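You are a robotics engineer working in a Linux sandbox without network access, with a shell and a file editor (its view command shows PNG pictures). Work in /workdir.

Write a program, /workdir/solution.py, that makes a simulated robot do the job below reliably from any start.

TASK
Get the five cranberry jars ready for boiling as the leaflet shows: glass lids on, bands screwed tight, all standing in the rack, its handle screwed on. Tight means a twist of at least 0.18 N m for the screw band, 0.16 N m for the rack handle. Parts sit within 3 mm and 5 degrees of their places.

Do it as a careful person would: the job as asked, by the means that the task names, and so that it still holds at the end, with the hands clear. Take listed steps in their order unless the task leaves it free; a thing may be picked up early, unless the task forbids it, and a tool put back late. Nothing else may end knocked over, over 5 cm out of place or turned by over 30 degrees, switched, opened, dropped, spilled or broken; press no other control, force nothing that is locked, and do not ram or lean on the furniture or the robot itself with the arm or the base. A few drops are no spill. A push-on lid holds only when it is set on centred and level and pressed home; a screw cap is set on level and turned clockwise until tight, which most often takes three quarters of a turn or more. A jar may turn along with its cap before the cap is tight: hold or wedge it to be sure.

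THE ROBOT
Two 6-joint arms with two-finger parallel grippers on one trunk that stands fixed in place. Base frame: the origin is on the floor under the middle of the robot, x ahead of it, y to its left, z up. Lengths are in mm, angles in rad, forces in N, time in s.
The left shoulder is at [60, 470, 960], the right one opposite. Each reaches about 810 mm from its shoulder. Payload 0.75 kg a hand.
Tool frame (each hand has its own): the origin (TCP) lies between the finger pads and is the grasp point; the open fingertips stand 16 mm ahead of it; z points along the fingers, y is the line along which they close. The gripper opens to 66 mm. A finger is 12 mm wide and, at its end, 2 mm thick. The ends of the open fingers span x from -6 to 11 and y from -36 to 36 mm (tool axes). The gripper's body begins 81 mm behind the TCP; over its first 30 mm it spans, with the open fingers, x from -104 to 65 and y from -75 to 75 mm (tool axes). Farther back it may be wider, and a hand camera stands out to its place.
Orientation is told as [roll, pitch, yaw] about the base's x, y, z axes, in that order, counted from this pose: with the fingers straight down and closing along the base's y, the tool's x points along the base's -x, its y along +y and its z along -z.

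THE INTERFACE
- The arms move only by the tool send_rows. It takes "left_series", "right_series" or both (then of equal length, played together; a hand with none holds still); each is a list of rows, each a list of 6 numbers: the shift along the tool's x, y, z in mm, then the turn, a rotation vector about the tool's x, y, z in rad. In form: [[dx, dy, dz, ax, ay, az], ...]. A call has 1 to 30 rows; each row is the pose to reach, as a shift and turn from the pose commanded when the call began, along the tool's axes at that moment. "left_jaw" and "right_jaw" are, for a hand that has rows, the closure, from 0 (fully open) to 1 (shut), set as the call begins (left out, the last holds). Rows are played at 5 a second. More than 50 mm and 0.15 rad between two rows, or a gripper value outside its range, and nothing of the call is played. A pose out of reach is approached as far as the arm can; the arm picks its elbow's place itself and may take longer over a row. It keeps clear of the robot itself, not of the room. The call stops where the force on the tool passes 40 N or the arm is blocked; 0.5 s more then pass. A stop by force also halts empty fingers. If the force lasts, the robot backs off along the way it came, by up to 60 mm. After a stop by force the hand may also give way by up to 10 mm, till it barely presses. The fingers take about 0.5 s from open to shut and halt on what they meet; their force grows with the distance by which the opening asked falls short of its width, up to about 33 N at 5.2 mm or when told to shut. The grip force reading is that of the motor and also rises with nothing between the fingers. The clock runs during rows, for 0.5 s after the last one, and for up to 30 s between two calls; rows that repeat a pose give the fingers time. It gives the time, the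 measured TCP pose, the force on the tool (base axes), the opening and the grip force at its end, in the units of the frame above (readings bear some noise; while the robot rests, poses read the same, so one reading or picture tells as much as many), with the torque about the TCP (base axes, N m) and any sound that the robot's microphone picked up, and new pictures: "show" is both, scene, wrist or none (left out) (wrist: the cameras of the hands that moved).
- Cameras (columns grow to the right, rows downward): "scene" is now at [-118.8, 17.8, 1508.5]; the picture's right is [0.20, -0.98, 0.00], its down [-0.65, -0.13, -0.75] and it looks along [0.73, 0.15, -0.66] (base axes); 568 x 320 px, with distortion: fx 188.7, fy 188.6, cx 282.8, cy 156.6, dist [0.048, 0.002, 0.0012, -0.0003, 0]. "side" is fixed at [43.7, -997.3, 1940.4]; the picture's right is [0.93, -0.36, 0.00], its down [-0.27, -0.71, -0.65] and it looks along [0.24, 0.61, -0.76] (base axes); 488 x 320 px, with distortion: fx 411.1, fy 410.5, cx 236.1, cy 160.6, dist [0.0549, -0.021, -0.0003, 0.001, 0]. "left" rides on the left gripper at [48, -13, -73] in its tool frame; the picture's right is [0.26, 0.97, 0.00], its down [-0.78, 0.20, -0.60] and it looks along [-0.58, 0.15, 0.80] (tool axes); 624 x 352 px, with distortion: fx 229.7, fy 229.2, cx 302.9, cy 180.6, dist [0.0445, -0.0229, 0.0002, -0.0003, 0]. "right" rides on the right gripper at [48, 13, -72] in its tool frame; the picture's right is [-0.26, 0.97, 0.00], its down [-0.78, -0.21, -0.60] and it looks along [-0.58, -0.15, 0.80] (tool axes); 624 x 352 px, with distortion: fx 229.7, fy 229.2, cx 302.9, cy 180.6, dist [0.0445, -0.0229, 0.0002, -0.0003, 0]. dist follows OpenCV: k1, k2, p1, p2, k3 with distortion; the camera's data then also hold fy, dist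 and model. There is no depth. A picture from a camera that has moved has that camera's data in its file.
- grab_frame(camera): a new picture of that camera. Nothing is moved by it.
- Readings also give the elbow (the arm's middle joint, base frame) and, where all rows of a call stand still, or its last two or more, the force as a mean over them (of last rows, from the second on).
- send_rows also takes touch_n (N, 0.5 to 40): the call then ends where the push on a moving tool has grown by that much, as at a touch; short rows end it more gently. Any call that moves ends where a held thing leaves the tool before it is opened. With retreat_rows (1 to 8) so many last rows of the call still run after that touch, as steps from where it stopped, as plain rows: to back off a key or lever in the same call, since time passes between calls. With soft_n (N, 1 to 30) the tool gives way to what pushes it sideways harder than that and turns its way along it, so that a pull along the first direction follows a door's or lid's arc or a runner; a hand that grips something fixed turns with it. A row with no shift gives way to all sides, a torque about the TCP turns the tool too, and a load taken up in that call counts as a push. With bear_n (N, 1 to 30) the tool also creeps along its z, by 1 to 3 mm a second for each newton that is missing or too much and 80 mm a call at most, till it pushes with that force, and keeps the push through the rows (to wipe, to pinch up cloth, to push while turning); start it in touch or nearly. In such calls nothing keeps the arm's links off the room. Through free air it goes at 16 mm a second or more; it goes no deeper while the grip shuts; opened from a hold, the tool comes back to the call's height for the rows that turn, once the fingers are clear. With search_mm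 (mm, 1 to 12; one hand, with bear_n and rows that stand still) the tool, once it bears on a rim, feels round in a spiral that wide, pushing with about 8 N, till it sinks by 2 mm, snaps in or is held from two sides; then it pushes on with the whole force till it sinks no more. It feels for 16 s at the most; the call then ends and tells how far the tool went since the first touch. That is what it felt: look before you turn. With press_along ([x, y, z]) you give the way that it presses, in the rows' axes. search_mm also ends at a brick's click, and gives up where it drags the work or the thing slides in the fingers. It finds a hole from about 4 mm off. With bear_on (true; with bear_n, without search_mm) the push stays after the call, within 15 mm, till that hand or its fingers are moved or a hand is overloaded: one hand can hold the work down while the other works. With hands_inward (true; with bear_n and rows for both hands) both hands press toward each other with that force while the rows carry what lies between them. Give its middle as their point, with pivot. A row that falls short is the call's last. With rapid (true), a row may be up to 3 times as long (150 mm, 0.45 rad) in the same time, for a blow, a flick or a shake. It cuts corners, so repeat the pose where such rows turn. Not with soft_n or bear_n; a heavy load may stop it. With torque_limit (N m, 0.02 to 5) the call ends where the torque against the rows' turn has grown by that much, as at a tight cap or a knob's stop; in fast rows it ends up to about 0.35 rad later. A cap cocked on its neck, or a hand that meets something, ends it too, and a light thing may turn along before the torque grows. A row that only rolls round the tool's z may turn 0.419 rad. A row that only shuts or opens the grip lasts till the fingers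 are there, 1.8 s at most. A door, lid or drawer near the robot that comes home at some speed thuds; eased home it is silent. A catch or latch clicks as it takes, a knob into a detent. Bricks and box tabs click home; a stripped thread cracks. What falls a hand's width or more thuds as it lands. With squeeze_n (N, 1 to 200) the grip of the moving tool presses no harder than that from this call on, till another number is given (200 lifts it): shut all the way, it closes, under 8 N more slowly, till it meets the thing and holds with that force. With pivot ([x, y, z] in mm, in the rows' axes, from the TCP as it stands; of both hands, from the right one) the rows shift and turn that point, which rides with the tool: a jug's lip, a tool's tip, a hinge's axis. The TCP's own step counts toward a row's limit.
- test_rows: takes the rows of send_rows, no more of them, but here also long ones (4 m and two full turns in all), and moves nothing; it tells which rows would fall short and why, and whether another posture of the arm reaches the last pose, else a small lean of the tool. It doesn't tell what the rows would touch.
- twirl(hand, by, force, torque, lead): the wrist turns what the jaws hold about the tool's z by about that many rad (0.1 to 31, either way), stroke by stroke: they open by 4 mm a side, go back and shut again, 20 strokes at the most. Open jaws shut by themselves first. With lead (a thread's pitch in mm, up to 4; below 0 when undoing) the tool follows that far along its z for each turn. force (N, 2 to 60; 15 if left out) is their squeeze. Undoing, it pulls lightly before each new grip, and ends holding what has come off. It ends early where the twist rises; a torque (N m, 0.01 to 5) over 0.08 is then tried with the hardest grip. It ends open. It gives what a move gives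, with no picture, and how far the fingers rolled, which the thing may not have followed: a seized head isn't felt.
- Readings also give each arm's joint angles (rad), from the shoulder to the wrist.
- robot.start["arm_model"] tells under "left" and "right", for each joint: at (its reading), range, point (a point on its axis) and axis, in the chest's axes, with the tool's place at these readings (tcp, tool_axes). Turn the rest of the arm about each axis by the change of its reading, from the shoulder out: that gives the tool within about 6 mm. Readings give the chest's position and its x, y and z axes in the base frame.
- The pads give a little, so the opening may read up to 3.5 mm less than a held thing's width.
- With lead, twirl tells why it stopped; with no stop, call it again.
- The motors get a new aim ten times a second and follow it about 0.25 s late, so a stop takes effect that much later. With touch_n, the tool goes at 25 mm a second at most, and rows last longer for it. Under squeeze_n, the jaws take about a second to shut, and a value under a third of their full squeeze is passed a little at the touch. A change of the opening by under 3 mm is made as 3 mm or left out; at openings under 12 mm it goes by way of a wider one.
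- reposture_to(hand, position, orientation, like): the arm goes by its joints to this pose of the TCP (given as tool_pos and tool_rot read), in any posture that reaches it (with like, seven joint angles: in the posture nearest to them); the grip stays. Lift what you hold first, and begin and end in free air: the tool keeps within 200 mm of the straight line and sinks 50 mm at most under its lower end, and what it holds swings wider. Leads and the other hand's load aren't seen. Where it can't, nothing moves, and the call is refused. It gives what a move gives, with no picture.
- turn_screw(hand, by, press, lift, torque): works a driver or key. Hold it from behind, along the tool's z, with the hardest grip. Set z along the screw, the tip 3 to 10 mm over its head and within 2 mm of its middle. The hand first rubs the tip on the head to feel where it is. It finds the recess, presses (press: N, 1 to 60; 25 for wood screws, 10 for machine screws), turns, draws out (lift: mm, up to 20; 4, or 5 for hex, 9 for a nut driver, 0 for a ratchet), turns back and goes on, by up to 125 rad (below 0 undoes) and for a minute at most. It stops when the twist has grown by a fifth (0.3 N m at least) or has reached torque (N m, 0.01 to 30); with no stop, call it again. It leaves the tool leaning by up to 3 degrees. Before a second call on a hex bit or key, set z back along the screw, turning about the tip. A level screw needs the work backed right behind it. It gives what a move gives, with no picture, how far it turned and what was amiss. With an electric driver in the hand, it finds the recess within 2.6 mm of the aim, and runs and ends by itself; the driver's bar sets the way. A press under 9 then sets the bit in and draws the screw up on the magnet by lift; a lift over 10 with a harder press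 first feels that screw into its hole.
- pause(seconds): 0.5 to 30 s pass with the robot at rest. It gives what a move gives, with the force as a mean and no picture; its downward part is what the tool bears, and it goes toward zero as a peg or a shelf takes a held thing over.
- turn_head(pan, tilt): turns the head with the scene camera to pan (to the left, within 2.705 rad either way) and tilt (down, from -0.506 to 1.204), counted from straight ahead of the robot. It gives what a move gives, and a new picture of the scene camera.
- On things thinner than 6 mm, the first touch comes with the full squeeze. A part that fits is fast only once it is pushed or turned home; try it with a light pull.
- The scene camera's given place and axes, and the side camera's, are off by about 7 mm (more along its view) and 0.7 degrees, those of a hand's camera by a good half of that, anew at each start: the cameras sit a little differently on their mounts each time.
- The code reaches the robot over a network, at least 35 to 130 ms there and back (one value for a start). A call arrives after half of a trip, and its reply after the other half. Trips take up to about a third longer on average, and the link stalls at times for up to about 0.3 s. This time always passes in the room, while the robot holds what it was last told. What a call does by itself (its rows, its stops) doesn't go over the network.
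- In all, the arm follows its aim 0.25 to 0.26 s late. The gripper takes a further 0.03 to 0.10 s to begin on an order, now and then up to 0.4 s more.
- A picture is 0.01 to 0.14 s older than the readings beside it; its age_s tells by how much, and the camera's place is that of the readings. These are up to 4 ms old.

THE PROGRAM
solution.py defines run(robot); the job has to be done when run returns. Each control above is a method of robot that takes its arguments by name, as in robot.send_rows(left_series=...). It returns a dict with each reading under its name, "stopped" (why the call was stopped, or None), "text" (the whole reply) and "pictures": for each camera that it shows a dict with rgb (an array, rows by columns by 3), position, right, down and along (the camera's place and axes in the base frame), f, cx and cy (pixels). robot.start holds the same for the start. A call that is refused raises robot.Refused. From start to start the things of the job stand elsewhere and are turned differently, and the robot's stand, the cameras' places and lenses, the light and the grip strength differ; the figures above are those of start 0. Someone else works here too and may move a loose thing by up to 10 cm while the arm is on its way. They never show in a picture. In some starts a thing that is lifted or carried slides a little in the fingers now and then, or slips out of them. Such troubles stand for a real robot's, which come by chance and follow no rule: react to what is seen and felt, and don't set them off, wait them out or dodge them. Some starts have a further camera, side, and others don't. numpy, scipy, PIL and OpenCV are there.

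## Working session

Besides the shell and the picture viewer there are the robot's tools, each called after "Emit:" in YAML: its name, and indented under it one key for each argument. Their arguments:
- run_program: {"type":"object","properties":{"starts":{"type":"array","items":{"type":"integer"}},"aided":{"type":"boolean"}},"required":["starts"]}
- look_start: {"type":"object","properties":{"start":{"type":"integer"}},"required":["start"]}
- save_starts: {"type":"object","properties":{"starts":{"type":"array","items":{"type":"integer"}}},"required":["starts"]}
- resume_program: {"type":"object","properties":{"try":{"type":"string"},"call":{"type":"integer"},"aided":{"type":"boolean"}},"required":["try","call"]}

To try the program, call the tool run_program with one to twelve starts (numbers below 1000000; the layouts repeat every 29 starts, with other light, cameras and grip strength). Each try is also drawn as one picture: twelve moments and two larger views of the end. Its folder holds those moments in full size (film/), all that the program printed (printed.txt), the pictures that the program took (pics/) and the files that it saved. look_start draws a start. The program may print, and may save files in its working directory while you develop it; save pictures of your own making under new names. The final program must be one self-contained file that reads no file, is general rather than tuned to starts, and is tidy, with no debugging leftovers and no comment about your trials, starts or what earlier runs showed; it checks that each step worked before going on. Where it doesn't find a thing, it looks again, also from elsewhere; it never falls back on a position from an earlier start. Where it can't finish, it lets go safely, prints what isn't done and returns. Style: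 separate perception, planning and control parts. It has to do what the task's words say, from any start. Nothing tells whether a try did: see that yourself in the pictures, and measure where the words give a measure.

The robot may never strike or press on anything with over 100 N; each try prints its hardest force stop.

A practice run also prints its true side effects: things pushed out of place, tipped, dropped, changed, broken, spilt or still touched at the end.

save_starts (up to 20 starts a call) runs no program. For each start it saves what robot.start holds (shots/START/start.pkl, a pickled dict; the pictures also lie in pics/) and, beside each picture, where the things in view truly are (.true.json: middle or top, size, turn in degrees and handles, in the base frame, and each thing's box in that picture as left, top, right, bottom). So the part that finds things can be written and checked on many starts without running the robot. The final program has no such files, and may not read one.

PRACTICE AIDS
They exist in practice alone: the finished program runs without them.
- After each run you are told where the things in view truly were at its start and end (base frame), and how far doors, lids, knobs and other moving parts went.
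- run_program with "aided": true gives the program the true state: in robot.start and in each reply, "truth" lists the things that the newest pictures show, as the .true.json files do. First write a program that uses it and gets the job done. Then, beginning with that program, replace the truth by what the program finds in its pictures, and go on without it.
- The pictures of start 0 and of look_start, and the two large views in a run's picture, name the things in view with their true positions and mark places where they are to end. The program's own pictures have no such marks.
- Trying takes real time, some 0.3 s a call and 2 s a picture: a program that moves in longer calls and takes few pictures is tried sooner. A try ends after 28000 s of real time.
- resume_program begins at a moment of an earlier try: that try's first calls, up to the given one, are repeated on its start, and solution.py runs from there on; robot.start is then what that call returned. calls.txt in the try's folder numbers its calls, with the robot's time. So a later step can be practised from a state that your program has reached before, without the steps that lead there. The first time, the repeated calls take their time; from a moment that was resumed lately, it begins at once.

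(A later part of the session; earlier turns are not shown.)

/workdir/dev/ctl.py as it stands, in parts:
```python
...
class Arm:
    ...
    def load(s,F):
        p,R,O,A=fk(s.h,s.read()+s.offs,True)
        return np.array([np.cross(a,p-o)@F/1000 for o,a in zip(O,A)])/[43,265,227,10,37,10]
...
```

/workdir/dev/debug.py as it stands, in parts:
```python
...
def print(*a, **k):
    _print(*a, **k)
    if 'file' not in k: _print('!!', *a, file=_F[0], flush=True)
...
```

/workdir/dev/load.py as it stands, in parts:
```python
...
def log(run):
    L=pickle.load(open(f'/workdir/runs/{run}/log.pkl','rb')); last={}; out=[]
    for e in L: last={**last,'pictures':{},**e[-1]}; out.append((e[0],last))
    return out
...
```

```bash
cd /workdir && cat src/h_job.py; cat dev/debug.py
```

```text
# ======================================================================================
# Control: the job
# ======================================================================================

# How far a part sinks once it is in line with its seat, and the step of the search for that line.
Fit = namedtuple("Fit", "depth spacing")
FITS = {JAR: Fit(17.0, 2.5), LID: Fit(4.8, 2.0), BAND: Fit(10.0, 1.8), HANDLE: Fit(8.5, 2.0)}
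STUD_TOP = 22.0


class Job:
    """The leaflet's steps. Each is checked, and begun anew if it did not work."""

    def __init__(self, robot):
        state = dict(robot.start)
        self.arms = {side: Arm(robot, state, side) for side in SIDES}
        self.world = World()
        self.handle_tight = False

    def work(self):
        self.attempt(self.survey)
        self.attempt(self.draw_rack)
        for stage in (FILLED, COVERED, BANDED):
            while min(self.world.rack.stages) < stage:
                self.attempt(self.bring_part, stage)
        for well in sorted(range(5), key=lambda well: -self.world.rack.part(well).foot[1]):
            self.attempt(self.tighten_band, well)
        self.attempt(self.fit_handle)

    def attempt(self, step, *arguments):
        reason = None
        for _ in range(7):
            try:
                if reason is not None:
                    self.free_hands()
                return step(*arguments)
            except Setback as setback:
                reason = setback
                print("Once more, as", reason)
        raise Impasse(reason)

    def unfinished(self):
        stages = self.world.rack.stages if self.world.rack else (EMPTY,) * 5
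        tasks = {FILLED: "jars to stand in the rack", COVERED: "lids to put on", BANDED: "bands to put on",
                 TIGHT: "bands to screw tight"}
        counts = {task: sum(reached < stage for reached in stages) for stage, task in tasks.items()}
        counts["handle to screw on"] = int(not self.handle_tight)
        return [f"{count} {task}" for task, count in counts.items() if count]

    # Moving about

    def way(self, arm, position, axes):
        points = hand_points(OPEN if arm.held is None else arm.width)
        if arm.held is not None:
            points = np.vstack([points, held_points(arm.held)])
        step = 34.0 if arm.held is None else 28.0
        return plan_way(arm.side, arm.joints, position, axes, points, self.world.obstacles(), step)

    def park(self, arm):
        position, axes = parking(arm.side)
        if np.linalg.norm(arm.pose[0] - position) > 40:
            arm.follow(self.way(arm, position, axes))

    def take_arm(self, side):
        """That arm, once the other one is out of its way."""
        self.park(self.arms["left" if side == "right" else "right"])
        return self.arms[side]

    def look(self, arm, position, axes):
        return arm.view_after(self.way(arm, position, axes), opening=OPEN if arm.held is None else None)

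    def views_around(self, first_side):
        """Pictures of the whole table, one after the other."""
        for side in sorted(SIDES, key=lambda side: side != first_side):
            arm = self.take_arm(side)
            near = [view_of(side, np.array([250.0, y * OUTWARD[side], 0.0]), 230.0) for y in (330, 100)]
            for pose in lookouts(side) + near:
                yield self.look(arm, *pose)

    # Taking and letting go

    def take(self, arm, position, axes, grip, opening=OPEN):
        """Lower the open fingers round a thing and close them."""
        tips, start = position + axes @ FINGERTIP, arm.pose
        arm.move(position + 4 * UP, axes, step=10.0, opening=opening)
        if arm.point(FINGERTIP)[2] - tips[2] < 9:
            arm.trim(FINGERTIP, tips, 1.5, tries=2)
            for _ in range(2):
                if arm.point(FINGERTIP)[2] - tips[2] > 1.0:
                    arm.sink(FINGERTIP, tips)
        if arm.point(FINGERTIP)[2] - tips[2] < 4:
            arm.grip(0.0)
            if abs(arm.width - grip.width) < 3.5:
                return
            arm.grip(opening)
        arm.move(*start)
        raise Setback("the fingers did not get round the thing")

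    def pick_up(self, arm, thing, position, axes, grip, opening=OPEN):
        self.take(arm, position, axes, grip, opening)
        held = thing.in_frame(*arm.pose)
        held.foot[1], held.axis = 0.0, unit(held.axis * [1, 0, 1])
        arm.held, arm.held_width = held, arm.width

    def let_go(self, arm, opening=OPEN):
        """Open the fingers, draw them back and look at what they held."""
        position, axes = arm.pose
        arm.grip(opening)
        return arm.view_after(joint_line(arm.side, arm.joints, position - STAND_OFF * axes[:, 2], axes, 12.0))

    def set_aside(self, arm):
        """Stand what the hand holds on a free spot of the table."""
        held = arm.held
        spot = free_spot(arm.side, self.world.obstacles())
        axes = fingers_down(azimuth(arm.side, spot))
        if abs(held.axis[2]) > 0.5:
            axes = upright(held, axes)
        points = held_points(held)
        lowest = points[(points @ axes.T)[:, 2].argmin()]
        arm.follow(self.way(arm, spot + 30 * UP - axes @ lowest, axes))
        arm.move(spot - 2 * UP - axes @ lowest, axes, step=6.0)
        self.world.notice(self.let_go(arm))

    def free_hands(self):
        """After a setback: set down what is held, and look at the table under the hands."""
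        for arm in self.arms.values():
            if arm.held is not None:
                self.set_aside(arm)
            elif arm.width < OPEN - 10 and self.world.rack is not None:
                self.world.notice(self.look(arm, *view_of(arm.side, arm.pose[0])))

    # The rack

    def survey(self):
        views = []
        for side in reversed(SIDES):
            arm, replies = self.take_arm(side), []
            for pose in lookouts(side):
                self.look(arm, *pose)
                replies.append(dict(arm.state))
            calibrate_mount(arm.calibration, [View(arm.calibration, reply) for reply in replies])
            views += [View(arm.calibration, reply) for reply in replies]
        self.world = World()
        self.world.survey(views)
        if self.world.rack is None:
            raise Setback("the rack was not seen")

    def keep_track_of_rack(self, arm, view, blocks=()):
        """Update the rack's place; if the view does not show it, look from above and from around."""
        if self.world.follow_rack(view, blocks):
            return
        for offset in (0 * X, 80 * X, 80 * Y, -80 * Y):
            position, axes = view_of(arm.side, self.world.rack.foot + offset, 260.0)
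            if self.world.follow_rack(self.look(arm, position, axes)):
                return
        raise Setback("the rack is not where it was")

    def draw_rack(self):
        """Draw the rack by the collar of its stud out from between the trays, to where both hands reach it."""
        world = self.world
        arm = self.take_arm(nearer_side(world.rack.foot))

        def grasp(centre):
            point, toward = centre * FLAT + (TABLE + GRIPS[RACK].height) * UP, azimuth(arm.side, centre)
            axes = fingers_down(toward, lean_for(arm.side, point + FINGERTIP[2] * UP, toward), toward)
            return point - axes @ FINGERTIP, axes

        for _ in range(3):
            expected = world.rack.foot
            position, axes = grasp(expected)
            self.keep_track_of_rack(arm, self.look(arm, position - 70 * axes[:, 2], axes))
            if gap(world.rack.foot, expected) < 10:
                break
        self.take(arm, *grasp(world.rack.foot), GRIPS[RACK], opening=46.0)
        for centre in (np.array([RACK_PLACE[0], world.rack.foot[1], TABLE]), RACK_PLACE):
            arm.move(*grasp(centre), step=14.0, swing=0.04)
        world.rack.foot = arm.point(FINGERTIP) * FLAT + TABLE * UP
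        arm.grip(46.0)
        self.keep_track_of_rack(arm, self.look(arm, *view_of(arm.side, world.rack.foot, 170.0)))
        if gap(world.rack.foot, RACK_PLACE) > 20:
            raise Setback("the rack did not follow the hand")

    # Jars, lids and bands

    def next_part(self, shape):
        """The loose part of that shape that is nearest to the rack."""
        def known():
            return [thing for thing in self.world.loose if thing.shape is shape]

        views = self.views_around("left" if shape is JAR else "right")
        while not known():
            view = next(views, None)
            if view is None:
                raise Setback(f"no loose {shape.name} was found")
            self.world.notice(view)
        return min(known(), key=lambda thing: gap(thing.foot, self.world.rack.foot))

    def bring_part(self, stage):
        world = self.world
        thing = self.next_part(STAGES[stage][0])
        arm = self.take_arm(nearer_side(thing.foot))
        well = choose_well(world.rack, stage, thing, arm.side)
        self.fetch(arm, thing, world.rack.part(well, stage).foot)
        self.insert(arm, lambda: self.aim_at_well(arm, well, stage))
        view = self.let_go(arm)
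        world.advance(well, stage)
        world.follow_rack(view)
        part = world.measure_part(view, well, stage, spread([2.5, 2.5, 2.5], 0.05))
        if not sits_right(part, world.rack.part(well)):
            world.advance(well, stage - 1)
            world.loose += [part] if part is not None else []
            raise Setback(f"the {thing.shape.name} does not sit right")

    def fetch(self, arm, thing, seat):
        """Look at a loose part from close by, and take it if it is still there."""
        world, grasp = self.world, None
        for _ in range(4):
            before, grasp = grasp, plan_grasp(arm.side, thing, seat, world.obstacles(but=thing))
            if grasp is None:
                raise Impasse(f"a {thing.shape.name} is out of reach")
            position, axes = grasp
            if before is not None and gap(position, before[0]) < 10 and np.abs(axes - before[1]).max() < 0.25:
                break
            view = self.look(arm, position - STAND_OFF * axes[:, 2], axes)
            seen = world.measure(view, thing)
            if seen is None:
                world.loose.remove(thing)
                world.notice(view)
                world.notice(self.look(arm, *view_of(arm.side, thing.foot)))
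                raise Setback(f"the {thing.shape.name} is not where it was")
            thing.foot = seen.foot
            world.notice(view)
        self.pick_up(arm, thing, *grasp, GRIPS[thing.shape])
        world.loose.remove(thing)

    def aim_at_well(self, arm, well, stage):
        """Look at the held part and at what it is to sit on. Gives its seat."""
        world = self.world
        viewpoint = np.array([0.0, 0.0, 45.0] if stage == FILLED else [12.0, -55.0 * OUTWARD[arm.side], 50.0])
        for _ in range(4):
            expected = world.rack.part(well, stage).foot
            setting = plan_setting(arm.side, arm.held, expected, world.obstacles(but=well))
            if setting is None:
                raise Setback("the well is out of reach with this grasp")
            position, axes = setting
            view = self.look(arm, position - axes @ viewpoint, axes)
            arm.held = measure_held([view], arm.held)
            blocks = [arm.held.from_frame(*view.tool)]
            self.keep_track_of_rack(arm, view, blocks)
            seat = world.rack.part(well, stage).foot
            if gap(seat, expected) < 10:
                base = world.measure_part(view, well, stage - 1, spread([1.5, 1.5, 0]), blocks) if stage > FILLED else None
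                return seat if base is None else base.foot * FLAT + seat[2] * UP
        raise Setback("the rack does not keep its place")

    def insert(self, arm, aim):
        """Lower the held part onto the seat that `aim` finds, trying round it until the part sinks in."""
        depth, spacing = FITS[arm.held.shape]
        seat = None
        for count, offset in enumerate(probing_pattern(spacing)):
            if count < 2 or count % 4 == 0:
                seat = aim()
            foot, axes, target = arm.held.foot, upright(arm.held, arm.pose[1]), seat + offset
            above = [target + (depth + height) * UP - axes @ foot for height in (15, 6)]
            path = joint_line(arm.side, arm.joints, above[0], axes, 14.0)
            arm.follow(path + joint_line(arm.side, path[-1], above[1], axes, 5.0))
            arm.trim(foot, target, 0.6, tries=4)
            arm.sink(foot, target + max(depth - 8, -3) * UP, step=3.0)
            if arm.point(foot)[2] - seat[2] < depth - min(depth / 2, 3.5):
                if arm.point(foot)[2] - seat[2] > 0.5:
                    arm.sink(foot, target - 2.5 * UP)
                if arm.point(foot)[2] - seat[2] < 4:
                    return seat
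            arm.shift((seat[2] + depth + 15 - arm.point(foot)[2]) * UP, step=7.0)
        raise Setback(f"the {arm.held.shape.name} does not sink in")

    # Screwing

    def screw_tight(self, arm, centre, force, least, most, turned=0.0):
        """Turn what the fingers hold, stroke by stroke, until it is tight; let go of it."""
        width = arm.width
        while True:
            if arm.roll_left() < 1.0:
                arm.grip(min(OPEN, width + 24))
                arm.wind_back()
                arm.trim(ON_AXIS, centre, 1.0, tries=2)
                arm.grip(0.0)
            angle, tight = arm.stroke(force)
            turned += angle
            if tight or turned > most:
                view = self.let_go(arm)
                if not tight:
                    raise Setback("the thread does not come tight")
                return view

    def tighten_band(self, well):
        world = self.world
        arm = self.take_arm(nearer_side(world.rack.part(well).foot))
        for _ in range(4):
            expected = world.rack.part(well).foot
            axes = wound_back(arm.side, expected)
            view = self.look(arm, expected + (GRIPS[BAND].height + STAND_OFF) * UP - axes @ FINGERTIP, axes)
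            self.keep_track_of_rack(arm, view)
            band = world.measure_part(view, well, BANDED, spread([2.0, 2.0, 2.0], 0.02))
            if band is not None and gap(band.foot, expected) < 10:
                break
        else:
            raise Setback("the band is not seen on its jar")
        centre = band.foot * FLAT + (world.rack.part(well).foot[2] + GRIPS[BAND].height + 1) * UP
        self.take(arm, centre - axes @ ON_AXIS, axes, GRIPS[BAND])
        view = self.screw_tight(arm, centre, 26.0, 4.0, 16.0)
        world.advance(well, TIGHT)
        world.follow_rack(view)
        if not sits_right(world.measure_part(view, well, TIGHT, spread([2.5, 2.5, 2.5], 0.05)), world.rack.part(well)):
            world.advance(well, BANDED)
            raise Setback("the band is not screwed down")

    # The handle

    def locate_handle(self):
        world = self.world
        if world.handle is not None:
            middle = world.handle.at(ROD_GRIP.height)
            arm = self.take_arm(nearer_side(middle))
            height = world.handle.at(KNOB)[2] - TABLE + 130
            world.seek_handle([self.look(arm, *view_of(arm.side, middle, height, yaw)) for yaw in (-0.7, 0.7)])
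        views, seen = self.views_around("left"), []
        while world.handle is None:
            seen = seen[-2:] + [next(views, None)]
            if seen[-1] is None:
                raise Setback("the handle was not found")
            world.seek_handle(seen)
        return world.handle

    def fetch_handle(self):
        """Take the handle by its knob: directly if it stands, else by way of the other hand. Gives the arm."""
        handle = self.locate_handle()
        standing = handle.axis[2] > 0.7
        arm = self.take_arm(nearer_side(handle.foot) if standing else "left")
        plan = plan_standing_grasp if standing else plan_rod_grasp
        position, axes = plan(arm.side, handle)
        view = self.look(arm, position - STAND_OFF * axes[:, 2], axes)
        handle = track([view], handle, spread([3.0, 3.0, 1.2], 0.012, 0.0 if standing else 0.04))
        if handle is None or handle.match < 0.28:
            raise Setback("the handle is not where it was")
        self.pick_up(arm, handle, *plan(arm.side, handle), *((GRIPS[HANDLE], OPEN) if standing else (ROD_GRIP, 32.0)))
        self.world.handle = None
        arm.shift((30.0 if standing else 90.0) * UP, step=10.0)
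        return arm if standing else self.hand_over(arm, self.arms["right"])

    def hand_over(self, giver, taker):
        giver.follow(self.way(giver, *plan_handover(giver.held)))
        handle = giver.held.from_frame(*giver.pose)
        position, axes = plan_knob_grasp(handle)
        taker.follow(self.way(taker, position - 120 * axes[:, 2], axes), opening=OPEN)
        view = taker.view_after(joint_line(taker.side, taker.joints, position - 45 * axes[:, 2], axes, 16.0))
        seen = track([view], handle, spread([3.0, 3.0, 3.0], 0.02, 0.02))
        handle = seen if seen is not None and seen.match > 0.25 else handle
        position, axes = plan_knob_grasp(handle)
        taker.move(position, axes, step=8.0)
        taker.grip(0.0)
        if abs(taker.width - GRIPS[HANDLE].width) > 3.5:
            taker.grip(OPEN)
            taker.shift(-100 * axes[:, 2])
            self.park(taker)
            raise Setback("the knob was missed")
        held = handle.in_frame(*taker.pose)
        held.foot[1], held.axis = 0.0, unit(held.axis * [1, 0, 1])
        giver.grip(40.0)
        taker.held, taker.held_width = held, taker.width
        giver.shift(-70 * giver.pose[1][:, 2], step=15.0)
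        self.park(giver)
        return taker

    def aim_at_stud(self, arm):
        """Look at the held handle over the bare table and over the rack. Gives the seat of its socket."""
        world, views = self.world, []
        for offset in (150 * OUTWARD[arm.side] * Y - 20 * X, 0 * X):
            spot = world.rack.foot * FLAT + offset + (TABLE + 100) * UP
            axes = upright(arm.held, wound_back(arm.side, spot))
            views.append(self.look(arm, spot - axes @ arm.held.foot, axes))
        arm.held = measure_held(views, arm.held)
        self.keep_track_of_rack(arm, views[-1], [arm.held.from_frame(*views[-1].tool)])
        return world.rack.at(STUD_TOP - FITS[HANDLE].depth)

    def fit_handle(self):
        arm = self.fetch_handle()
        for _ in range(3):
            seat = self.insert(arm, lambda: self.aim_at_stud(arm))
            turned, tight = arm.stroke(8.0)
            height = arm.pose[0][2]
            arm.press(-10.0)
            caught = arm.pose[0][2] - height < 3.5
            arm.relax()
            if caught:
                self.screw_tight(arm, seat, 8.0, 10.0, 32.0, turned)
                self.handle_tight = True
                return
        raise Setback("the handle's thread does not catch")

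    def leave(self):
        """Set down what is still held, and take the hands clear."""
        for arm in sorted(self.arms.values(), key=lambda arm: abs(arm.pose[0][1])):
            try:
                if arm.held is not None:
                    self.set_aside(arm)
                arm.grip(OPEN)
                self.park(arm)
            except (Setback, arm.robot.Refused) as reason:
                print(f"The {arm.side} hand could not be taken clear: {reason}")


def run(robot):
    job = Job(robot)
    try:
        job.work()
    except (Impasse, robot.Refused) as reason:
        print("Stopping, as", reason)
    job.leave()
    left = job.unfinished()
    print("Not done: " + ", ".join(left) if left else "Done: five closed jars stand in the rack, and its handle is on.")


# ---------------------------------------------------------------- practice logging only
import pickle as _pk, sys as _sys, time as _tm, traceback as _tb
np.set_printoptions(suppress=True, precision=1, linewidth=250)
_LOG, _F, _T0 = [], [None], _tm.time()
def _note(*a): print(*a, file=_F[0], flush=True)
def _fmt(t):
    if not isinstance(t, Thing): return str(t)
    return '%s %s ax(%.3f %.3f) m%.2f' % (t.shape.name, t.foot.round(1), t.axis[0], t.axis[1], t.match) + (' yaw%.1f' % np.degrees(t.yaw) if t.shape is RACK else '')
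def _stack():
    f, n = _sys._getframe(2), []
    while f is not None and f.f_code.co_name != 'run':
        if f.f_code.co_name not in ('send', 'follow', 'attempt', 'work', '<lambda>', 'nudge', 'view_after', 'wrapped', '<listcomp>', 'logged'): n.append(f.f_code.co_name)
        f = f.f_back
    return '.'.join(n[::-1])
class _Spy:
    def __init__(s, r): s.r, s.start, s.Refused = r, r.start, r.Refused; _LOG.append(('start', {}, r.start))
    def send_rows(s, **kw):
        tag = _stack()
        try: rep = s.r.send_rows(**kw)
        except s.Refused as e: _note('REFUSED', tag, e); raise
        _LOG.append((tag, kw, rep)); return rep
def _wrap(owner, name, show):
    fn = getattr(owner, name) if owner is not None else globals()[name]
    def wrapped(*a, **k):
        r = fn(*a, **k); show(r, *a, **k); return r
    setattr(owner, name, wrapped) if owner is not None else globals().__setitem__(name, wrapped)
_send = Arm.send
def logged(s, commands, opening=None, **o):
    n = len(_LOG)
    try: return _send(s, commands, opening, **o)
    finally:
        if len(_LOG) > n:
            p, R = s.pose; st = s.state; h = s.side
            _note('%d %s t%.0f(%.0f) %s n%d' % (len(_LOG) - 1, h[0], st['clock'], _tm.time() - _T0, _LOG[-1][0], len(commands)), 'tip', p + R @ FINGERTIP, 'z(%.3f %.3f) q6 %.2f' % (R[0, 2], R[1, 2], s.readings[5]),
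                  'F', np.array(st[h + '_wrist_force']).round(), 'Tz', st[h + '_wrist_torque'][2], 'w', s.width, 'PIC' if o.get('show') else '', 'STOP ' + st['stopped'] if st['stopped'] else '')
Arm.send = logged
def _truth(t, view=None):
    tr = _LOG[-1][2].get('truth')
    if not tr or t is None or t.shape is HANDLE: return ''
    c = [x for x in tr if x['name'].endswith(t.shape.name)]
    if not c: return ''
    x = min(c, key=lambda x: gap(x['centre'], t.foot)); return '| true %s tilt %s' % (x['centre'], x['tilt'])
_wrap(World, 'survey', lambda r, w, v: _note('  SURVEY', [(s, (c.offsets * 1000).round()) for s, c in {x.calibration.side: x.calibration for x in v}.items()], *['\n    ' + _fmt(t) for t in w.loose + [w.rack, w.handle]]))
_wrap(World, 'measure', lambda r, w, v, t: _note('    measure', _fmt(r), _truth(r)))
_wrap(World, 'follow_rack', lambda r, w, *a: _note('    rack', r, _fmt(w.rack), _truth(w.rack)))
_wrap(World, 'measure_part', lambda r, w, v, well, stage, *a: _note('    part', well, _fmt(r), 'rel', None if r is None else r.foot - w.rack.part(well, stage).foot, _truth(r)))
_wrap(World, 'seek_handle', lambda r, *a: _note('    handle', _fmt(r)))
_wrap(None, 'measure_held', lambda r, v, h: _note('    held', _fmt(h), '->', _fmt(r), _truth(r.from_frame(*v[-1].tool)), 'est', r.from_frame(*v[-1].tool).at(r.shape.height / 2)))
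_wrap(None, 'calibrate_mount', lambda r, c, v: _note('    mount', c.side, c.mount.position, round(r, 2)))
_wrap(Arm, 'trim', lambda r, s, l, t, *a, **k: _note('    trim off', s.point(l) - t))
_wrap(Arm, 'sink', lambda r, s, l, t, *a, **k: _note('    sink off', s.point(l) - t))
_wrap(Arm, 'stroke', lambda r, *a: _note('    stroke', r))
_run, _print = run, print
def print(*a, **k):
    _print(*a, **k)
    if 'file' not in k: _print('!!', *a, file=_F[0], flush=True)
def run(robot):
    _F[0] = open(type(robot).__dict__.get('trace', 'trace.txt'), 'w')
    try: _run(_Spy(robot))
    except Exception: _note(_tb.format_exc()); raise
    finally:
        if 'trace' not in type(robot).__dict__: _pk.dump(_LOG, open('log.pkl', 'wb'))
```

```bash
cd /workdir && wc runs/017_start*/trace.txt && sed -n 1,140p runs/017_start1/trace.txt | cut -c1-220
```

```text
  1014  18385 107739 runs/017_start1/trace.txt
   676  12248  72264 runs/017_start2/trace.txt
   616  11126  65375 runs/017_start22/trace.txt
   935  17007  99993 runs/017_start3/trace.txt
  3241  58766 345371 total
1 l t3(4) survey.take_arm.park n10 tip [ 286.2  440.6 1000.6] z(-0.018 0.007) q6 0.01 F [3. 0. 2.] Tz 0.07 w 66.0  
2 r t7(13) survey.look n20 tip [ 540.2 -403.3  958.2] z(0.002 -0.002) q6 -1.60 F [-7. -1. -1.] Tz -0.04 w 66.0 PIC 
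3 r t11(20) survey.look n15 tip [ 405.4 -212.5  964.6] z(-0.008 -0.002) q6 0.20 F [ 1.  1. -2.] Tz 0.02 w 66.0 PIC 
4 r t13(25) survey.look n7 tip [417.7 -40.8 936.1] z(0.006 0.002) q6 -0.10 F [-7. -7. -2.] Tz -0.06 w 66.0 PIC 
5 r t16(31) survey.look n11 tip [379.7  -0.8 964.2] z(0.080 0.124) q6 0.89 F [6. 8. 1.] Tz 0.03 w 66.0 PIC 
6 r t18(36) survey.look n7 tip [ 384.8 -169.   992.8] z(0.000 -0.004) q6 0.70 F [5. 5. 1.] Tz -0.06 w 66.0 PIC 
    mount right [ 45.3  16.  -71.8] 0.93
7 r t21(41) survey.take_arm.park n9 tip [ 286.  -441.6 1002.3] z(-0.010 -0.001) q6 -0.01 F [4. 1. 1.] Tz -0.07 w 66.0  
8 l t24(49) survey.look n16 tip [540.8 523.  969.4] z(0.016 -0.003) q6 -1.60 F [-7. -0. -1.] Tz 0.06 w 66.0 PIC 
9 l t28(55) survey.look n13 tip [406.6 214.6 963.2] z(-0.001 0.004) q6 0.19 F [-5.  4. -2.] Tz -0.07 w 66.0 PIC 
10 l t30(59) survey.look n7 tip [418.6  39.8 937.5] z(0.008 -0.009) q6 -0.10 F [-6.  8. -2.] Tz 0.07 w 66.0 PIC 
11 l t32(64) survey.look n11 tip [378.9   0.  964.3] z(0.076 -0.115) q6 0.90 F [ 5. -8.  0.] Tz -0.06 w 66.0 PIC 
12 l t35(70) survey.look n10 tip [387.3 290.3 989.9] z(-0.005 0.002) q6 0.70 F [ 5. -2.  0.] Tz 0.03 w 66.0 PIC 
    mount left [ 49.8 -15.9 -78.4] 0.95
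    handle handle [582.4 537.8 762.1] ax(0.059 -0.996) m0.43
  SURVEY [('right', array([ -4.,  -2.,   1.,   9.,  24., -18.])), ('left', array([-18.,   1.,  -2.,  41.,  33.,   1.]))] 
    lid [530.8 -88.6 751. ] ax(0.000 0.000) m0.00 
    band [442.5 -89.1 751. ] ax(0.000 0.000) m0.00 
    lid [619.7 -86.7 751. ] ax(0.000 0.000) m0.00 
    band [ 442.7 -175.   751. ] ax(0.000 0.000) m0.00 
    band [ 443.  -261.2  751. ] ax(0.000 0.000) m0.00 
    lid [ 547.9 -248.9  751. ] ax(0.000 0.000) m0.00 
    band [449.1 282.9 751. ] ax(0.000 0.000) m0.00 
    lid [ 642.3 -250.5  751. ] ax(0.000 0.000) m0.00 
    lid [ 633.1 -172.4  751. ] ax(0.000 0.000) m0.00 
    jar [616.5 289.4 751. ] ax(0.000 0.000) m0.00 
    band [441.3 376.6 751. ] ax(0.000 0.000) m0.00 
    jar [615.4 375.9 751. ] ax(0.000 0.000) m0.00 
    jar [528.3 375.5 751. ] ax(0.000 0.000) m0.00 
    jar [527.5 460.3 751. ] ax(0.000 0.000) m0.00 
    jar [528.7 288.  751. ] ax(0.000 0.000) m0.00 
    rack [565.6  93.9 745.4] ax(0.008 -0.003) m0.66 yaw68.1 
    handle [582.4 537.8 762.1] ax(0.059 -0.996) m0.43
13 l t43(87) draw_rack.look n11 tip [552.9 102.1 829.3] z(0.183 -0.133) q6 0.00 F [-7.  5.  0.] Tz 0.06 w 66.0 PIC 
    rack True rack [566.7  94.4 745.6] ax(0.008 0.002) m0.50 yaw67.7 | true [572.0, 94.0, 756.0] tilt 0
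14 l t45(91) draw_rack.take.move n8 tip [566.2  92.9 757.8] z(0.178 -0.132) q6 -0.00 F [-8.  6.  2.] Tz 0.02 w 46.0  
15 l t46(92) draw_rack.take.trim n2 tip [567.9  92.9 757.8] z(0.178 -0.126) q6 -0.00 F [-8.  6.  1.] Tz 0.1 w 46.0  
16 l t47(94) draw_rack.take.trim n2 tip [568.4  93.3 757.9] z(0.178 -0.124) q6 -0.00 F [-4.  3.  1.] Tz 0.01 w 46.0  
    trim off [ 1.7 -1.1  3.9]
17 l t48(96) draw_rack.take.sink n3 tip [565.9  95.5 751.3] z(0.161 -0.112) q6 -0.01 F [-9.  6.  6.] Tz 0.03 w 46.0  
    sink off [-0.8  1.  -2.7]
18 l t50(99) draw_rack.take.grip n3 tip [564.9  93.7 751.1] z(0.159 -0.112) q6 -0.01 F [ 4. -4.  8.] Tz 0.03 w 21.4  
19 l t54(109) draw_rack.move n19 tip [310.6  98.  752.6] z(0.019 -0.011) q6 0.00 F [ 7. -4. -2.] Tz -0.18 w 21.4  
20 l t56(115) draw_rack.move n8 tip [299.5   4.7 753.3] z(-0.011 0.020) q6 -0.00 F [-2. 12.  6.] Tz -0.03 w 21.4  
21 l t57(117) draw_rack.grip n2 tip [291.4  -2.5 752.1] z(-0.012 0.008) q6 -0.01 F [-2.  6.  3.] Tz -0.01 w 46.2  
22 l t60(122) draw_rack.look n8 tip [280.3  16.5 897.1] z(-0.003 -0.010) q6 -0.00 F [ 0. -1. -2.] Tz -0.03 w 66.0 PIC 
    rack True rack [295.2   2.7 747.4] ax(0.005 0.009) m0.59 yaw45.8 | true [300.0, 4.0, 756.0] tilt 0
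23 l t63(129) bring_part.fetch.look n13 tip [530.2 292.4 837.4] z(0.018 -0.007) q6 -0.21 F [-7.  2.  0.] Tz 0.03 w 66.0 PIC 
    measure jar [530.  289.1 751. ] ax(0.000 0.000) m0.59 | true [535.0, 289.0, 785.0] tilt 0
24 l t65(132) bring_part.fetch.pick_up.take.move n5 tip [527.9 287.2 793.5] z(0.018 -0.009) q6 -0.20 F [ 0. -0.  1.] Tz -0.07 w 66.0  
25 l t66(134) bring_part.fetch.pick_up.take.trim n2 tip [528.6 287.9 792.3] z(0.021 -0.005) q6 -0.20 F [1. 0. 1.] Tz 0.0 w 66.0  
26 l t66(135) bring_part.fetch.pick_up.take.trim n2 tip [529.5 289.6 791.7] z(0.024 0.004) q6 -0.19 F [-3.  1.  1.] Tz -0.02 w 66.0  
    trim off [-0.6  0.5  2.6]
27 l t67(137) bring_part.fetch.pick_up.take.sink n2 tip [530.7 289.  789.2] z(0.031 0.001) q6 -0.19 F [ 0. -0.  2.] Tz -0.04 w 66.0  
    sink off [ 0.7 -0.1  0.2]
28 l t69(145) bring_part.fetch.pick_up.take.grip n3 tip [530.7 289.1 789.1] z(0.031 0.001) q6 -0.19 F [-0.  1.  4.] Tz -0.03 w 52.4  
29 l t73(159) bring_part.insert.aim_at_well.look n20 tip [279.9 -68.9 832.7] z(0.004 -0.020) q6 0.00 F [-4. 10. -2.] Tz -0.05 w 52.4 PIC 
    held jar [ 5.4  0.  53.3] ax(-0.025 0.000) m0.00 -> jar [ 5.9 -0.7 53.2] ax(-0.040 0.017) m0.69 | true [283.0, -67.0, 826.0] tilt 1 est [279.5 -68.4 828.6]
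    rack True rack [294.9   3.1 747.7] ax(-0.003 0.003) m0.51 yaw45.8 | true [300.0, 4.0, 756.0] tilt 0
30 l t75(162) bring_part.insert n3 tip [283.3 -66.2 806.8] z(0.025 -0.024) q6 0.00 F [ 1. -4. -1.] Tz 0.0 w 52.4  
31 l t76(164) bring_part.insert.trim n2 tip [285.9 -66.5 809.7] z(0.034 -0.023) q6 0.00 F [-4. 10. -2.] Tz -0.04 w 52.4  
32 l t76(166) bring_part.insert.trim n2 tip [286.3 -70.  809.5] z(0.035 -0.040) q6 0.01 F [ 1. -3. -1.] Tz -0.09 w 52.4  
33 l t77(168) bring_part.insert.trim n2 tip [284.  -67.3 807. ] z(0.026 -0.028) q6 0.01 F [ 2. -4. -1.] Tz -0.04 w 52.4  
34 l t78(170) bring_part.insert.trim n2 tip [284.2 -67.8 806.7] z(0.027 -0.031) q6 0.01 F [ 1. -4. -0.] Tz 0.02 w 52.4  
    trim off [-0.9  0.4 16.7]
35 l t80(173) bring_part.insert.sink n4 tip [285.2 -67.7 800.7] z(0.026 -0.030) q6 0.00 F [-3.  4. -1.] Tz 0.01 w 52.4  
    sink off [0.1 0.4 1.7]
36 l t81(177) bring_part.insert.sink n5 tip [285.9 -69.5 790.4] z(0.027 -0.033) q6 0.00 F [-4.  6.  4.] Tz 0.04 w 52.4  
    sink off [ 0.8 -1.4  3. ]
37 l t82(179) bring_part.let_go.grip n2 tip [285.4 -68.2 788. ] z(0.025 -0.026) q6 0.01 F [-4.  8.  1.] Tz 0.04 w 66.0  
38 l t84(182) bring_part.let_go n6 tip [286.1 -67.4 840.2] z(0.030 -0.034) q6 -0.00 F [-0. -1. -3.] Tz 0.04 w 66.0 PIC 
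    rack True rack [295.5   2.2 747.6] ax(-0.001 -0.004) m0.52 yaw46.4 | true [300.0, 4.0, 756.0] tilt 0
    part 3 jar [285.  -68.5 751.7] ax(0.022 -0.008) m0.67 rel [-1.1  0.2  0.4] | true [290.0, -67.0, 783.0] tilt 0
39 l t88(190) bring_part.fetch.look n16 tip [612.2 296.6 835.4] z(0.036 -0.018) q6 -0.30 F [-9.  3. -1.] Tz 0.05 w 66.0 PIC 
    measure jar [617.1 289.8 751. ] ax(0.000 0.000) m0.56 | true [623.0, 289.0, 785.0] tilt 0
40 l t90(192) bring_part.fetch.pick_up.take.move n5 tip [618.8 287.3 793.7] z(0.032 -0.029) q6 -0.31 F [-9.  2.  1.] Tz 0.05 w 66.0  
41 l t91(195) bring_part.fetch.pick_up.take.trim n2 tip [617.7 290.1 793.1] z(0.022 -0.015) q6 -0.31 F [-10.   4.   0.] Tz 0.04 w 66.0  
    trim off [0.5 0.3 4. ]
42 l t92(196) bring_part.fetch.pick_up.take.sink n3 tip [618.5 289.6 785.5] z(0.026 -0.017) q6 -0.31 F [ 1. -0.  1.] Tz 0.01 w 66.0  
    sink off [ 1.3 -0.2 -3.6]
43 l t93(204) bring_part.fetch.pick_up.take.grip n3 tip [617.9 289.5 785.4] z(0.024 -0.016) q6 -0.31 F [-6.  2.  1.] Tz -0.04 w 52.4  
44 l t98(218) bring_part.insert.aim_at_well.look n22 tip [222.   -9.7 834.3] z(-0.001 -0.023) q6 -0.01 F [-2.  6. -1.] Tz -0.07 w 52.4 PIC 
    held jar [ 5.6  0.  49.6] ax(-0.029 0.000) m0.00 -> jar [ 6.5 -0.3 49.1] ax(-0.044 0.007) m0.63 | true [226.0, -6.0, 831.0] tilt 1 est [221.5  -8.6 834.3]
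    rack True rack [296.    1.7 745.6] ax(-0.003 -0.002) m0.47 yaw45.6 | true [300.0, 4.0, 756.0] tilt 0
45 l t100(222) bring_part.insert n4 tip [225.5 -12.  805.2] z(0.017 -0.035) q6 -0.00 F [-0. -1. -1.] Tz -0.03 w 52.4  
46 l t101(224) bring_part.insert.trim n2 tip [225.2 -11.2 804.1] z(0.017 -0.033) q6 0.00 F [ 1.  0. -0.] Tz -0.02 w 52.4  
47 l t102(226) bring_part.insert.trim n2 tip [225.3 -11.3 802.8] z(0.018 -0.037) q6 0.00 F [-1.  0. -1.] Tz 0.03 w 52.4  
48 l t103(228) bring_part.insert.trim n2 tip [227.6 -11.2 802.8] z(0.028 -0.037) q6 0.00 F [ 0. -1. -0.] Tz -0.02 w 52.4  
49 l t104(230) bring_part.insert.trim n2 tip [225.9 -10.9 802.1] z(0.021 -0.037) q6 0.00 F [ 0. -2. -0.] Tz -0.08 w 52.4  
    trim off [-0.   0.5 18.8]
50 l t105(234) bring_part.insert.sink n5 tip [225.9 -11.8 794.7] z(0.020 -0.035) q6 0.00 F [-1.  0. -0.] Tz -0.07 w 52.4  
    sink off [-0.  -0.3  2.4]
51 l t106(236) bring_part.insert.sink n5 tip [226.  -12.3 789.9] z(0.020 -0.035) q6 0.00 F [-0.  0.  0.] Tz -0.07 w 52.4  
    sink off [ 0.  -0.7  9.1]
52 l t108(239) bring_part.insert.shift.move n4 tip [225.5  -9.9 813.5] z(0.016 -0.031) q6 0.00 F [ 1. -1. -4.] Tz 0.01 w 52.4  
53 l t109(243) bring_part.insert.aim_at_well.look n2 tip [225.1  -9.1 827.7] z(0.019 -0.042) q6 0.00 F [ 3. -6. -4.] Tz 0.06 w 52.4 PIC 
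    held jar [ 6.5 -0.3 49.1] ax(-0.044 0.007) m0.63 -> jar [ 6.5 -0.5 48.7] ax(-0.043 0.009) m0.71 | true [229.0, -5.0, 824.0] tilt 1 est [224.5  -8.  828.1]
    rack True rack [295.9   1.7 746. ] ax(-0.001 0.001) m0.44 yaw45.5 | true [300.0, 4.0, 756.0] tilt 0
54 l t110(245) bring_part.insert n3 tip [226.4 -12.2 808.5] z(0.022 -0.044) q6 0.00 F [ 1. -1.  0.] Tz -0.04 w 52.4  
55 l t111(248) bring_part.insert.trim n2 tip [225.6 -10.1 806.8] z(0.018 -0.032) q6 0.01 F [-1.  1. -0.] Tz -0.05 w 52.4  
56 l t112(250) bring_part.insert.trim n2 tip [226.  -10.4 806.7] z(0.021 -0.033) q6 0.01 F [-0.  2. -1.] Tz -0.06 w 52.4  
57 l t113(251) bring_part.insert.trim n2 tip [226.  -10.3 806.3] z(0.021 -0.033) q6 0.01 F [-0.  4. -1.] Tz 0.0 w 52.4  
58 l t114(253) bring_part.insert.trim n2 tip [227.2 -12.2 805.7] z(0.025 -0.041) q6 0.01 F [ 0.  1. -1.] Tz -0.04 w 52.4  
    trim off [ 1.3 -1.1 22.2]
59 l t115(256) bring_part.insert.sink n6 tip [225.3 -11.2 790. ] z(0.017 -0.029) q6 0.01 F [-1.  3.  0.] Tz 0.0 w 52.4  
    sink off [-0.9  0.3 -2.5]
60 l t116(258) bring_part.insert.sink n4 tip [225.3 -11.2 789.9] z(0.017 -0.029) q6 0.01 F [ 0.  2. -1.] Tz -0.02 w 52.4  
    sink off [-0.9  0.3  8.9]
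61 l t118(262) bring_part.insert.shift.move n4 tip [225.8 -11.2 816.1] z(0.018 -0.030) q6 0.01 F [ 0. -1. -4.] Tz 0.07 w 52.4  
62 l t119(265) bring_part.insert n3 tip [228.1 -10.8 807.7] z(0.020 -0.038) q6 0.01 F [-1.  0.  1.] Tz 0.09 w 52.4  
63 l t120(267) bring_part.insert.trim n2 tip [228.5 -11.5 805.9] z(0.023 -0.040) q6 0.01 F [-0. -1. -1.] Tz 0.07 w 52.4  
    trim off [ 0.  -0.4 22.4]
64 l t122(271) bring_part.insert.sink n6 tip [227.  -10.6 791.8] z(0.017 -0.030) q6 0.01 F [-1.  2. -1.] Tz 0.05 w 52.4  
    sink off [-1.7  0.8 -0.7]
65 l t123(274) bring_part.insert.sink n4 tip [227.1 -11.3 786.3] z(0.020 -0.029) q6 0.01 F [-2.  3. 13.] Tz -0.09 w 52.4  
    sink off [-1.5  0.2  5.3]
66 l t124(277) bring_part.let_go.grip n2 tip [232.3 -11.2 782.9] z(0.029 -0.034) q6 0.01 F [-1.  0.  1.] Tz 0.01 w 66.0  
67 l t126(280) bring_part.let_go n6 tip [229.2 -10.7 832. ] z(0.028 -0.036) q6 0.01 F [ 1. -2. -2.] Tz -0.01 w 66.0 PIC 
    rack True rack [295.6   1.1 747.5] ax(0.005 0.003) m0.49 yaw46.0 | true [300.0, 4.0, 756.0] tilt 0
    part 2 jar [226.5  -7.8 752.5] ax(0.014 -0.027) m0.59 rel [1.3 3.6 0.6] | true [231.0, -7.0, 783.0] tilt 0
68 l t130(286) bring_part.fetch.look n18 tip [527.9 376.4 834.5] z(0.018 -0.006) q6 -0.40 F [-5. -0.  1.] Tz 0.04 w 66.0 PIC 
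    measure jar [529.7 375.4 751. ] ax(0.000 0.000) m0.48 | true [535.0, 375.0, 785.0] tilt 0
69 l t132(289) bring_part.fetch.pick_up.take.move n5 tip [528.4 375.3 794.6] z(0.011 -0.011) q6 -0.41 F [ 1. -0.  2.] Tz 0.04 w 66.0  
    trim off [-1.3 -0.1  5.6]
70 l t133(290) bring_part.fetch.pick_up.take.sink n3 tip [529.5 375.6 789.9] z(0.015 -0.009) q6 -0.41 F [-1. -0.  0.] Tz 0.01 w 66.0  
    sink off [-0.2  0.2  0.8]
71 l t134(297) bring_part.fetch.pick_up.take.grip n3 tip [529.4 375.6 789.5] z(0.015 -0.009) q6 -0.41 F [-1. -0.  4.] Tz 0.02 w 52.4  
72 l t136(311) bring_part.insert.aim_at_well.look n20 tip [511.1 332.6 822.5] z(0.019 -0.012) q6 -0.31 F [-1.  0.  0.] Tz 0.0 w 0.0 PIC STOP stopped in row 5 (left hand): the held thing left the tool; the commanded pose 
!! Once more, as the jar slipped out of the fingers
73 l t138(314) free_hands.look n5 tip [497.2 336.1 926.3] z(0.017 -0.003) q6 -0.00 F [ 0.  1. -2.] Tz -0.08 w 66.0 PIC 
74 l t140(317) bring_part.fetch.look n5 tip [527.5 377.5 838.4] z(0.015 -0.013) q6 -0.50 F [-5.  1.  1.] Tz 0.03 w 66.0 PIC 
    measure jar [528.8 377.1 751. ] ax(0.000 0.000) m0.62 | true [534.0, 377.0, 785.0] tilt 0
75 l t142(319) bring_part.fetch.pick_up.take.move n5 tip [528.4 377.6 792.1] z(0.016 -0.014) q6 -0.51 F [0. 0. 2.] Tz 0.02 w 66.0  
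    trim off [-0.4  0.5  3. ]
76 l t142(321) bring_part.fetch.pick_up.take.sink n2 tip [528.2 377.5 789.4] z(0.016 -0.014) q6 -0.51 F [0. 0. 1.] Tz 0.01 w 66.0  
    sink off [-0.6  0.4  0.3]
77 l t144(324) bring_part.fetch.pick_up.take.grip n3 tip [528.2 377.6 789.1] z(0.016 -0.014) q6 -0.51 F [1. 0. 6.] Tz 0.03 w 52.9  
78 l t148(336) bring_part.insert.aim_at_well.look n20 tip [355.4 -30.5 832.6] z(0.015 -0.007) q6 0.60 F [-6. 10. -3.] Tz -0.06 w 52.9 PIC 
    held jar [ 3.8  0.  53.3] ax(-0.021 -0.000) m0.00 -> jar [ 4.  -0.2 52.5] ax(-0.028 0.004) m0.57 | true [360.0, -30.0, 826.0] tilt 0 est [356.1 -30.9 829.4]
    rack True rack [295.7   2.4 747.1] ax(-0.002 -0.001) m0.53 yaw46.4 | true [300.0, 4.0, 756.0] tilt 0
```

```bash
cd /workdir && cat dev/load.py && python3 -c "
import pickle,numpy as np
L=pickle.load(open('runs/017_start1/log.pkl','rb'))
for i in (50,51,59,60,64,65):
    t,kw,r=L[i]; print(i,t); print(np.array(kw['left_series']).round(3)); print(r['text'][:420]); print(r['left_joint angles'])
"
```

```text
import glob,pickle,sys,time,json
for _f in sorted(glob.glob('/workdir/src/*.py')): exec(compile(open(_f).read(),_f,'exec'))
sys.path.insert(0,'/workdir/dev'); from mont import mont
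np.set_printoptions(suppress=True,precision=2,linewidth=200)
def log(run):
    L=pickle.load(open(f'/workdir/runs/{run}/log.pkl','rb')); last={}; out=[]
    for e in L: last={**last,'pictures':{},**e[-1]}; out.append((e[0],last))
    return out
def truths(r):
    S={'jar':JAR,'lid':LID,'band':BAND,'rack':RACK}; o=[]
    for t in r['truth']:
        s=S[t['name'].split()[-1]]; h={'jar':34,'lid':6.3,'band':10,'rack':11}[s.name]; z=t['centre'][2]-h
        z=min((745,751,749,z),key=lambda v:abs(v-z) if v!=z else .6)
        o.append(Thing(s,np.array([*t['centre'][:2],z],float),yaw=np.radians(t['yaw']+90),match=t['tilt']))
    return o
def draw(view,things,S=2,cam=None,im=None,col=(0,255,0),text=True):
    cam=cam or view.camera; H,W=view.strength.shape
    if im is None: im=cv2.resize(view.colour[::-1,::-1,::-1].astype(np.uint8),None,fx=S,fy=S,interpolation=cv2.INTER_CUBIC)
    f=lambda u:(np.array([W-1,H-1])-u+.5)*S-.5
    for t in things:
        if t is None: continue
        for u in f(cam.project(outline(t,cam.position)[0])):
            if abs(u).max()<5000: cv2.circle(im,tuple(np.round(u*8).astype(int).tolist()),6,col,-1,cv2.LINE_AA,3)
        u=f(cam.project(t.at(t.shape.height)))
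        if text and abs(u).max()<5000: cv2.putText(im,'%s%.2f'%(t.shape.name[0],t.match),(int(u[0])-15,int(u[1])),0,.4,(0,255,255),1)
    return im
50 bring_part.insert.sink
[[-4.990e-01 -1.260e-01  2.462e+00  0.000e+00 -2.000e-03  0.000e+00]
 [-5.760e-01 -2.500e-01  4.915e+00  0.000e+00 -2.000e-03  0.000e+00]
 [-5.660e-01 -3.740e-01  7.366e+00  0.000e+00 -2.000e-03  1.000e-03]
 [-5.370e-01 -4.990e-01  9.817e+00  0.000e+00 -1.000e-03  1.000e-03]
 [-5.370e-01 -4.990e-01  9.817e+00  0.000e+00 -1.000e-03  1.000e-03]]
clock: 105.1
left_tool_pos: [226.6, -21.5, 810.6]
left_tool_rot: [0.044, -0.071, -1.285]
left_wrist_force: [-0.7, 0.2, -0.1]
left_wrist_torque: [0.12, 0.03, -0.07]
left_grip_width: 52.4
left_grasp_force: 33.0
left_joint angles: [1.26, 0.703, 0.0, 1.356, -0.049, 1.011, 0.002]
left_elbow: [132.9, 242.1, 1150.0]
right_tool_pos: [287.0, -442.5, 1016.5]
right_tool_rot: [0.005, 0.012, 0.129]
right_wrist_force: [0.0, 0.0, -
[1.26, 0.703, 0.0, 1.356, -0.049, 1.011, 0.002]
51 bring_part.insert.sink
[[ 2.4100e-01 -1.7300e-01  3.4660e+00  0.0000e+00  1.0000e-03  0.0000e+00]
 [ 4.8800e-01 -3.4800e-01  6.9360e+00  0.0000e+00  3.0000e-03  1.0000e-03]
 [ 7.4000e-01 -5.2300e-01  1.0406e+01  1.0000e-03  4.0000e-03  1.0000e-03]
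 [ 9.9700e-01 -6.9900e-01  1.3875e+01  1.0000e-03  5.0000e-03  1.0000e-03]
 [ 9.9700e-01 -6.9900e-01  1.3875e+01  1.0000e-03  5.0000e-03  1.0000e-03]]
clock: 106.3
left_tool_pos: [226.6, -22.0, 805.8]
left_tool_rot: [0.044, -0.071, -1.285]
left_wrist_force: [-0.4, 0.2, 0.1]
left_wrist_torque: [0.08, 0.0, -0.07]
left_grip_width: 52.4
left_grasp_force: 32.6
left_joint angles: [1.26, 0.712, 0.0, 1.356, -0.049, 1.002, 0.002]
left_elbow: [133.8, 240.0, 1148.1]
left hand out of reach, approached as far as the arm can: row 3 (row 3: the arm would meet the robot's body; sh
[1.26, 0.712, 0.0, 1.356, -0.049, 1.002, 0.002]
59 bring_part.insert.sink
[[ 1.2550e+00 -2.5600e-01  5.0100e+00  0.0000e+00  7.0000e-03  0.0000e+00]
 [ 1.8310e+00 -7.3000e-01  8.0960e+00  2.0000e-03  1.0000e-02 -0.0000e+00]
 [ 2.2670e+00 -8.7000e-01  1.0797e+01  2.0000e-03  1.3000e-02 -0.0000e+00]
 [ 2.6790e+00 -1.2850e+00  1.3420e+01  4.0000e-03  1.5000e-02 -1.0000e-03]
 [ 3.0860e+00 -1.4220e+00  1.6028e+01  4.0000e-03  1.7000e-02 -1.0000e-03]
 [ 3.0860e+00 -1.4220e+00  1.6028e+01  4.0000e-03  1.7000e-02 -1.0000e-03]]
clock: 115.3
left_tool_pos: [226.1, -21.0, 805.8]
left_tool_rot: [0.042, -0.065, -1.276]
left_wrist_force: [-1.3, 2.6, 0.0]
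left_wrist_torque: [-0.13, -0.01, 0.0]
left_grip_width: 52.4
left_grasp_force: 32.9
left_joint angles: [1.26, 0.714, 0.0, 1.353, -0.049, 1.012, 0.009]
left_elbow: [133.9, 239.9, 1147.9]
right_tool_pos: [287.0, -442.5, 1016.6]
right_tool_rot: [0.005, 0.012, 0.129]
right_wrist_force: [1.3, 0.3, 0.
[1.26, 0.714, 0.0, 1.353, -0.049, 1.012, 0.009]
60 bring_part.insert.sink
[[-4.000e-03 -1.440e-01  2.990e+00  0.000e+00  0.000e+00  0.000e+00]
 [-1.300e-02  7.750e-01  5.982e+00 -5.000e-03  0.000e+00  4.000e-03]
 [-8.000e-03  6.250e-01  8.976e+00 -5.000e-03  1.000e-03  4.000e-03]
 [-8.000e-03  6.250e-01  8.976e+00 -5.000e-03  1.000e-03  4.000e-03]]
clock: 116.3
left_tool_pos: [226.1, -21.0, 805.7]
left_tool_rot: [0.042, -0.065, -1.276]
left_wrist_force: [0.0, 1.5, -0.9]
left_wrist_torque: [-0.11, -0.02, -0.02]
left_grip_width: 52.4
left_grasp_force: 33.2
left_joint angles: [1.26, 0.714, 0.0, 1.353, -0.049, 1.012, 0.009]
left_elbow: [133.9, 239.9, 1147.9]
left hand out of reach, approached as far as the arm can: row 2 (row 2: the arm would meet the robot's body;
[1.26, 0.714, 0.0, 1.353, -0.049, 1.012, 0.009]
64 bring_part.insert.sink
[[ 6.9300e-01 -2.2300e-01  4.0360e+00  0.0000e+00  4.0000e-03  0.0000e+00]
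 [ 1.0010e+00 -3.8600e-01  6.9720e+00  0.0000e+00  6.0000e-03  1.0000e-03]
 [ 1.2330e+00 -5.3800e-01  9.6870e+00  1.0000e-03  8.0000e-03  1.0000e-03]
 [ 1.4510e+00 -6.8800e-01  1.2357e+01  1.0000e-03  9.0000e-03  1.0000e-03]
 [ 1.6690e+00 -8.3800e-01  1.5018e+01  1.0000e-03  1.0000e-02  1.0000e-03]
 [ 1.6690e+00 -8.3800e-01  1.5018e+01  1.0000e-03  1.0000e-02  1.0000e-03]]
clock: 121.5
left_tool_pos: [227.8, -20.4, 807.6]
left_tool_rot: [0.042, -0.066, -1.274]
left_wrist_force: [-0.8, 1.9, -0.6]
left_wrist_torque: [-0.03, 0.03, 0.05]
left_grip_width: 52.4
left_grasp_force: 32.9
left_joint angles: [1.257, 0.71, 0.0, 1.353, -0.049, 1.012, 0.009]
left_elbow: [134.0, 240.8, 1148.9]
right_tool_pos: [287.0, -442.5, 1016.6]
right_tool_rot: [0.005, 0.012, 0.129]
right_wrist_force: [0.2, 0.0, 0
[1.257, 0.71, 0.0, 1.353, -0.049, 1.012, 0.009]
65 bring_part.insert.sink
[[-1.8200e-01  1.6300e-01  3.5870e+00 -2.0000e-03 -1.0000e-03  1.0000e-03]
 [-3.5800e-01  3.2400e-01  7.1790e+00 -3.0000e-03 -1.0000e-03  3.0000e-03]
 [-5.2900e-01  4.8300e-01  1.0771e+01 -5.0000e-03 -2.0000e-03  4.0000e-03]
 [-5.2900e-01  4.8300e-01  1.0771e+01 -5.0000e-03 -2.0000e-03  4.0000e-03]]
clock: 122.9
left_tool_pos: [227.8, -21.1, 802.1]
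left_tool_rot: [0.045, -0.066, -1.278]
left_wrist_force: [-2.1, 2.7, 13.2]
left_wrist_torque: [0.32, 0.61, -0.09]
left_grip_width: 52.4
left_grasp_force: 33.0
left_joint angles: [1.258, 0.721, 0.0, 1.353, -0.052, 1.002, 0.009]
left_elbow: [134.9, 239.0, 1146.0]
right_tool_pos: [287.0, -442.5, 1016.6]
right_tool_rot: [0.005, 0.012, 0.129]
right_wrist_force: [0.0, 0.6, 
[1.258, 0.721, 0.0, 1.353, -0.052, 1.002, 0.009]
```

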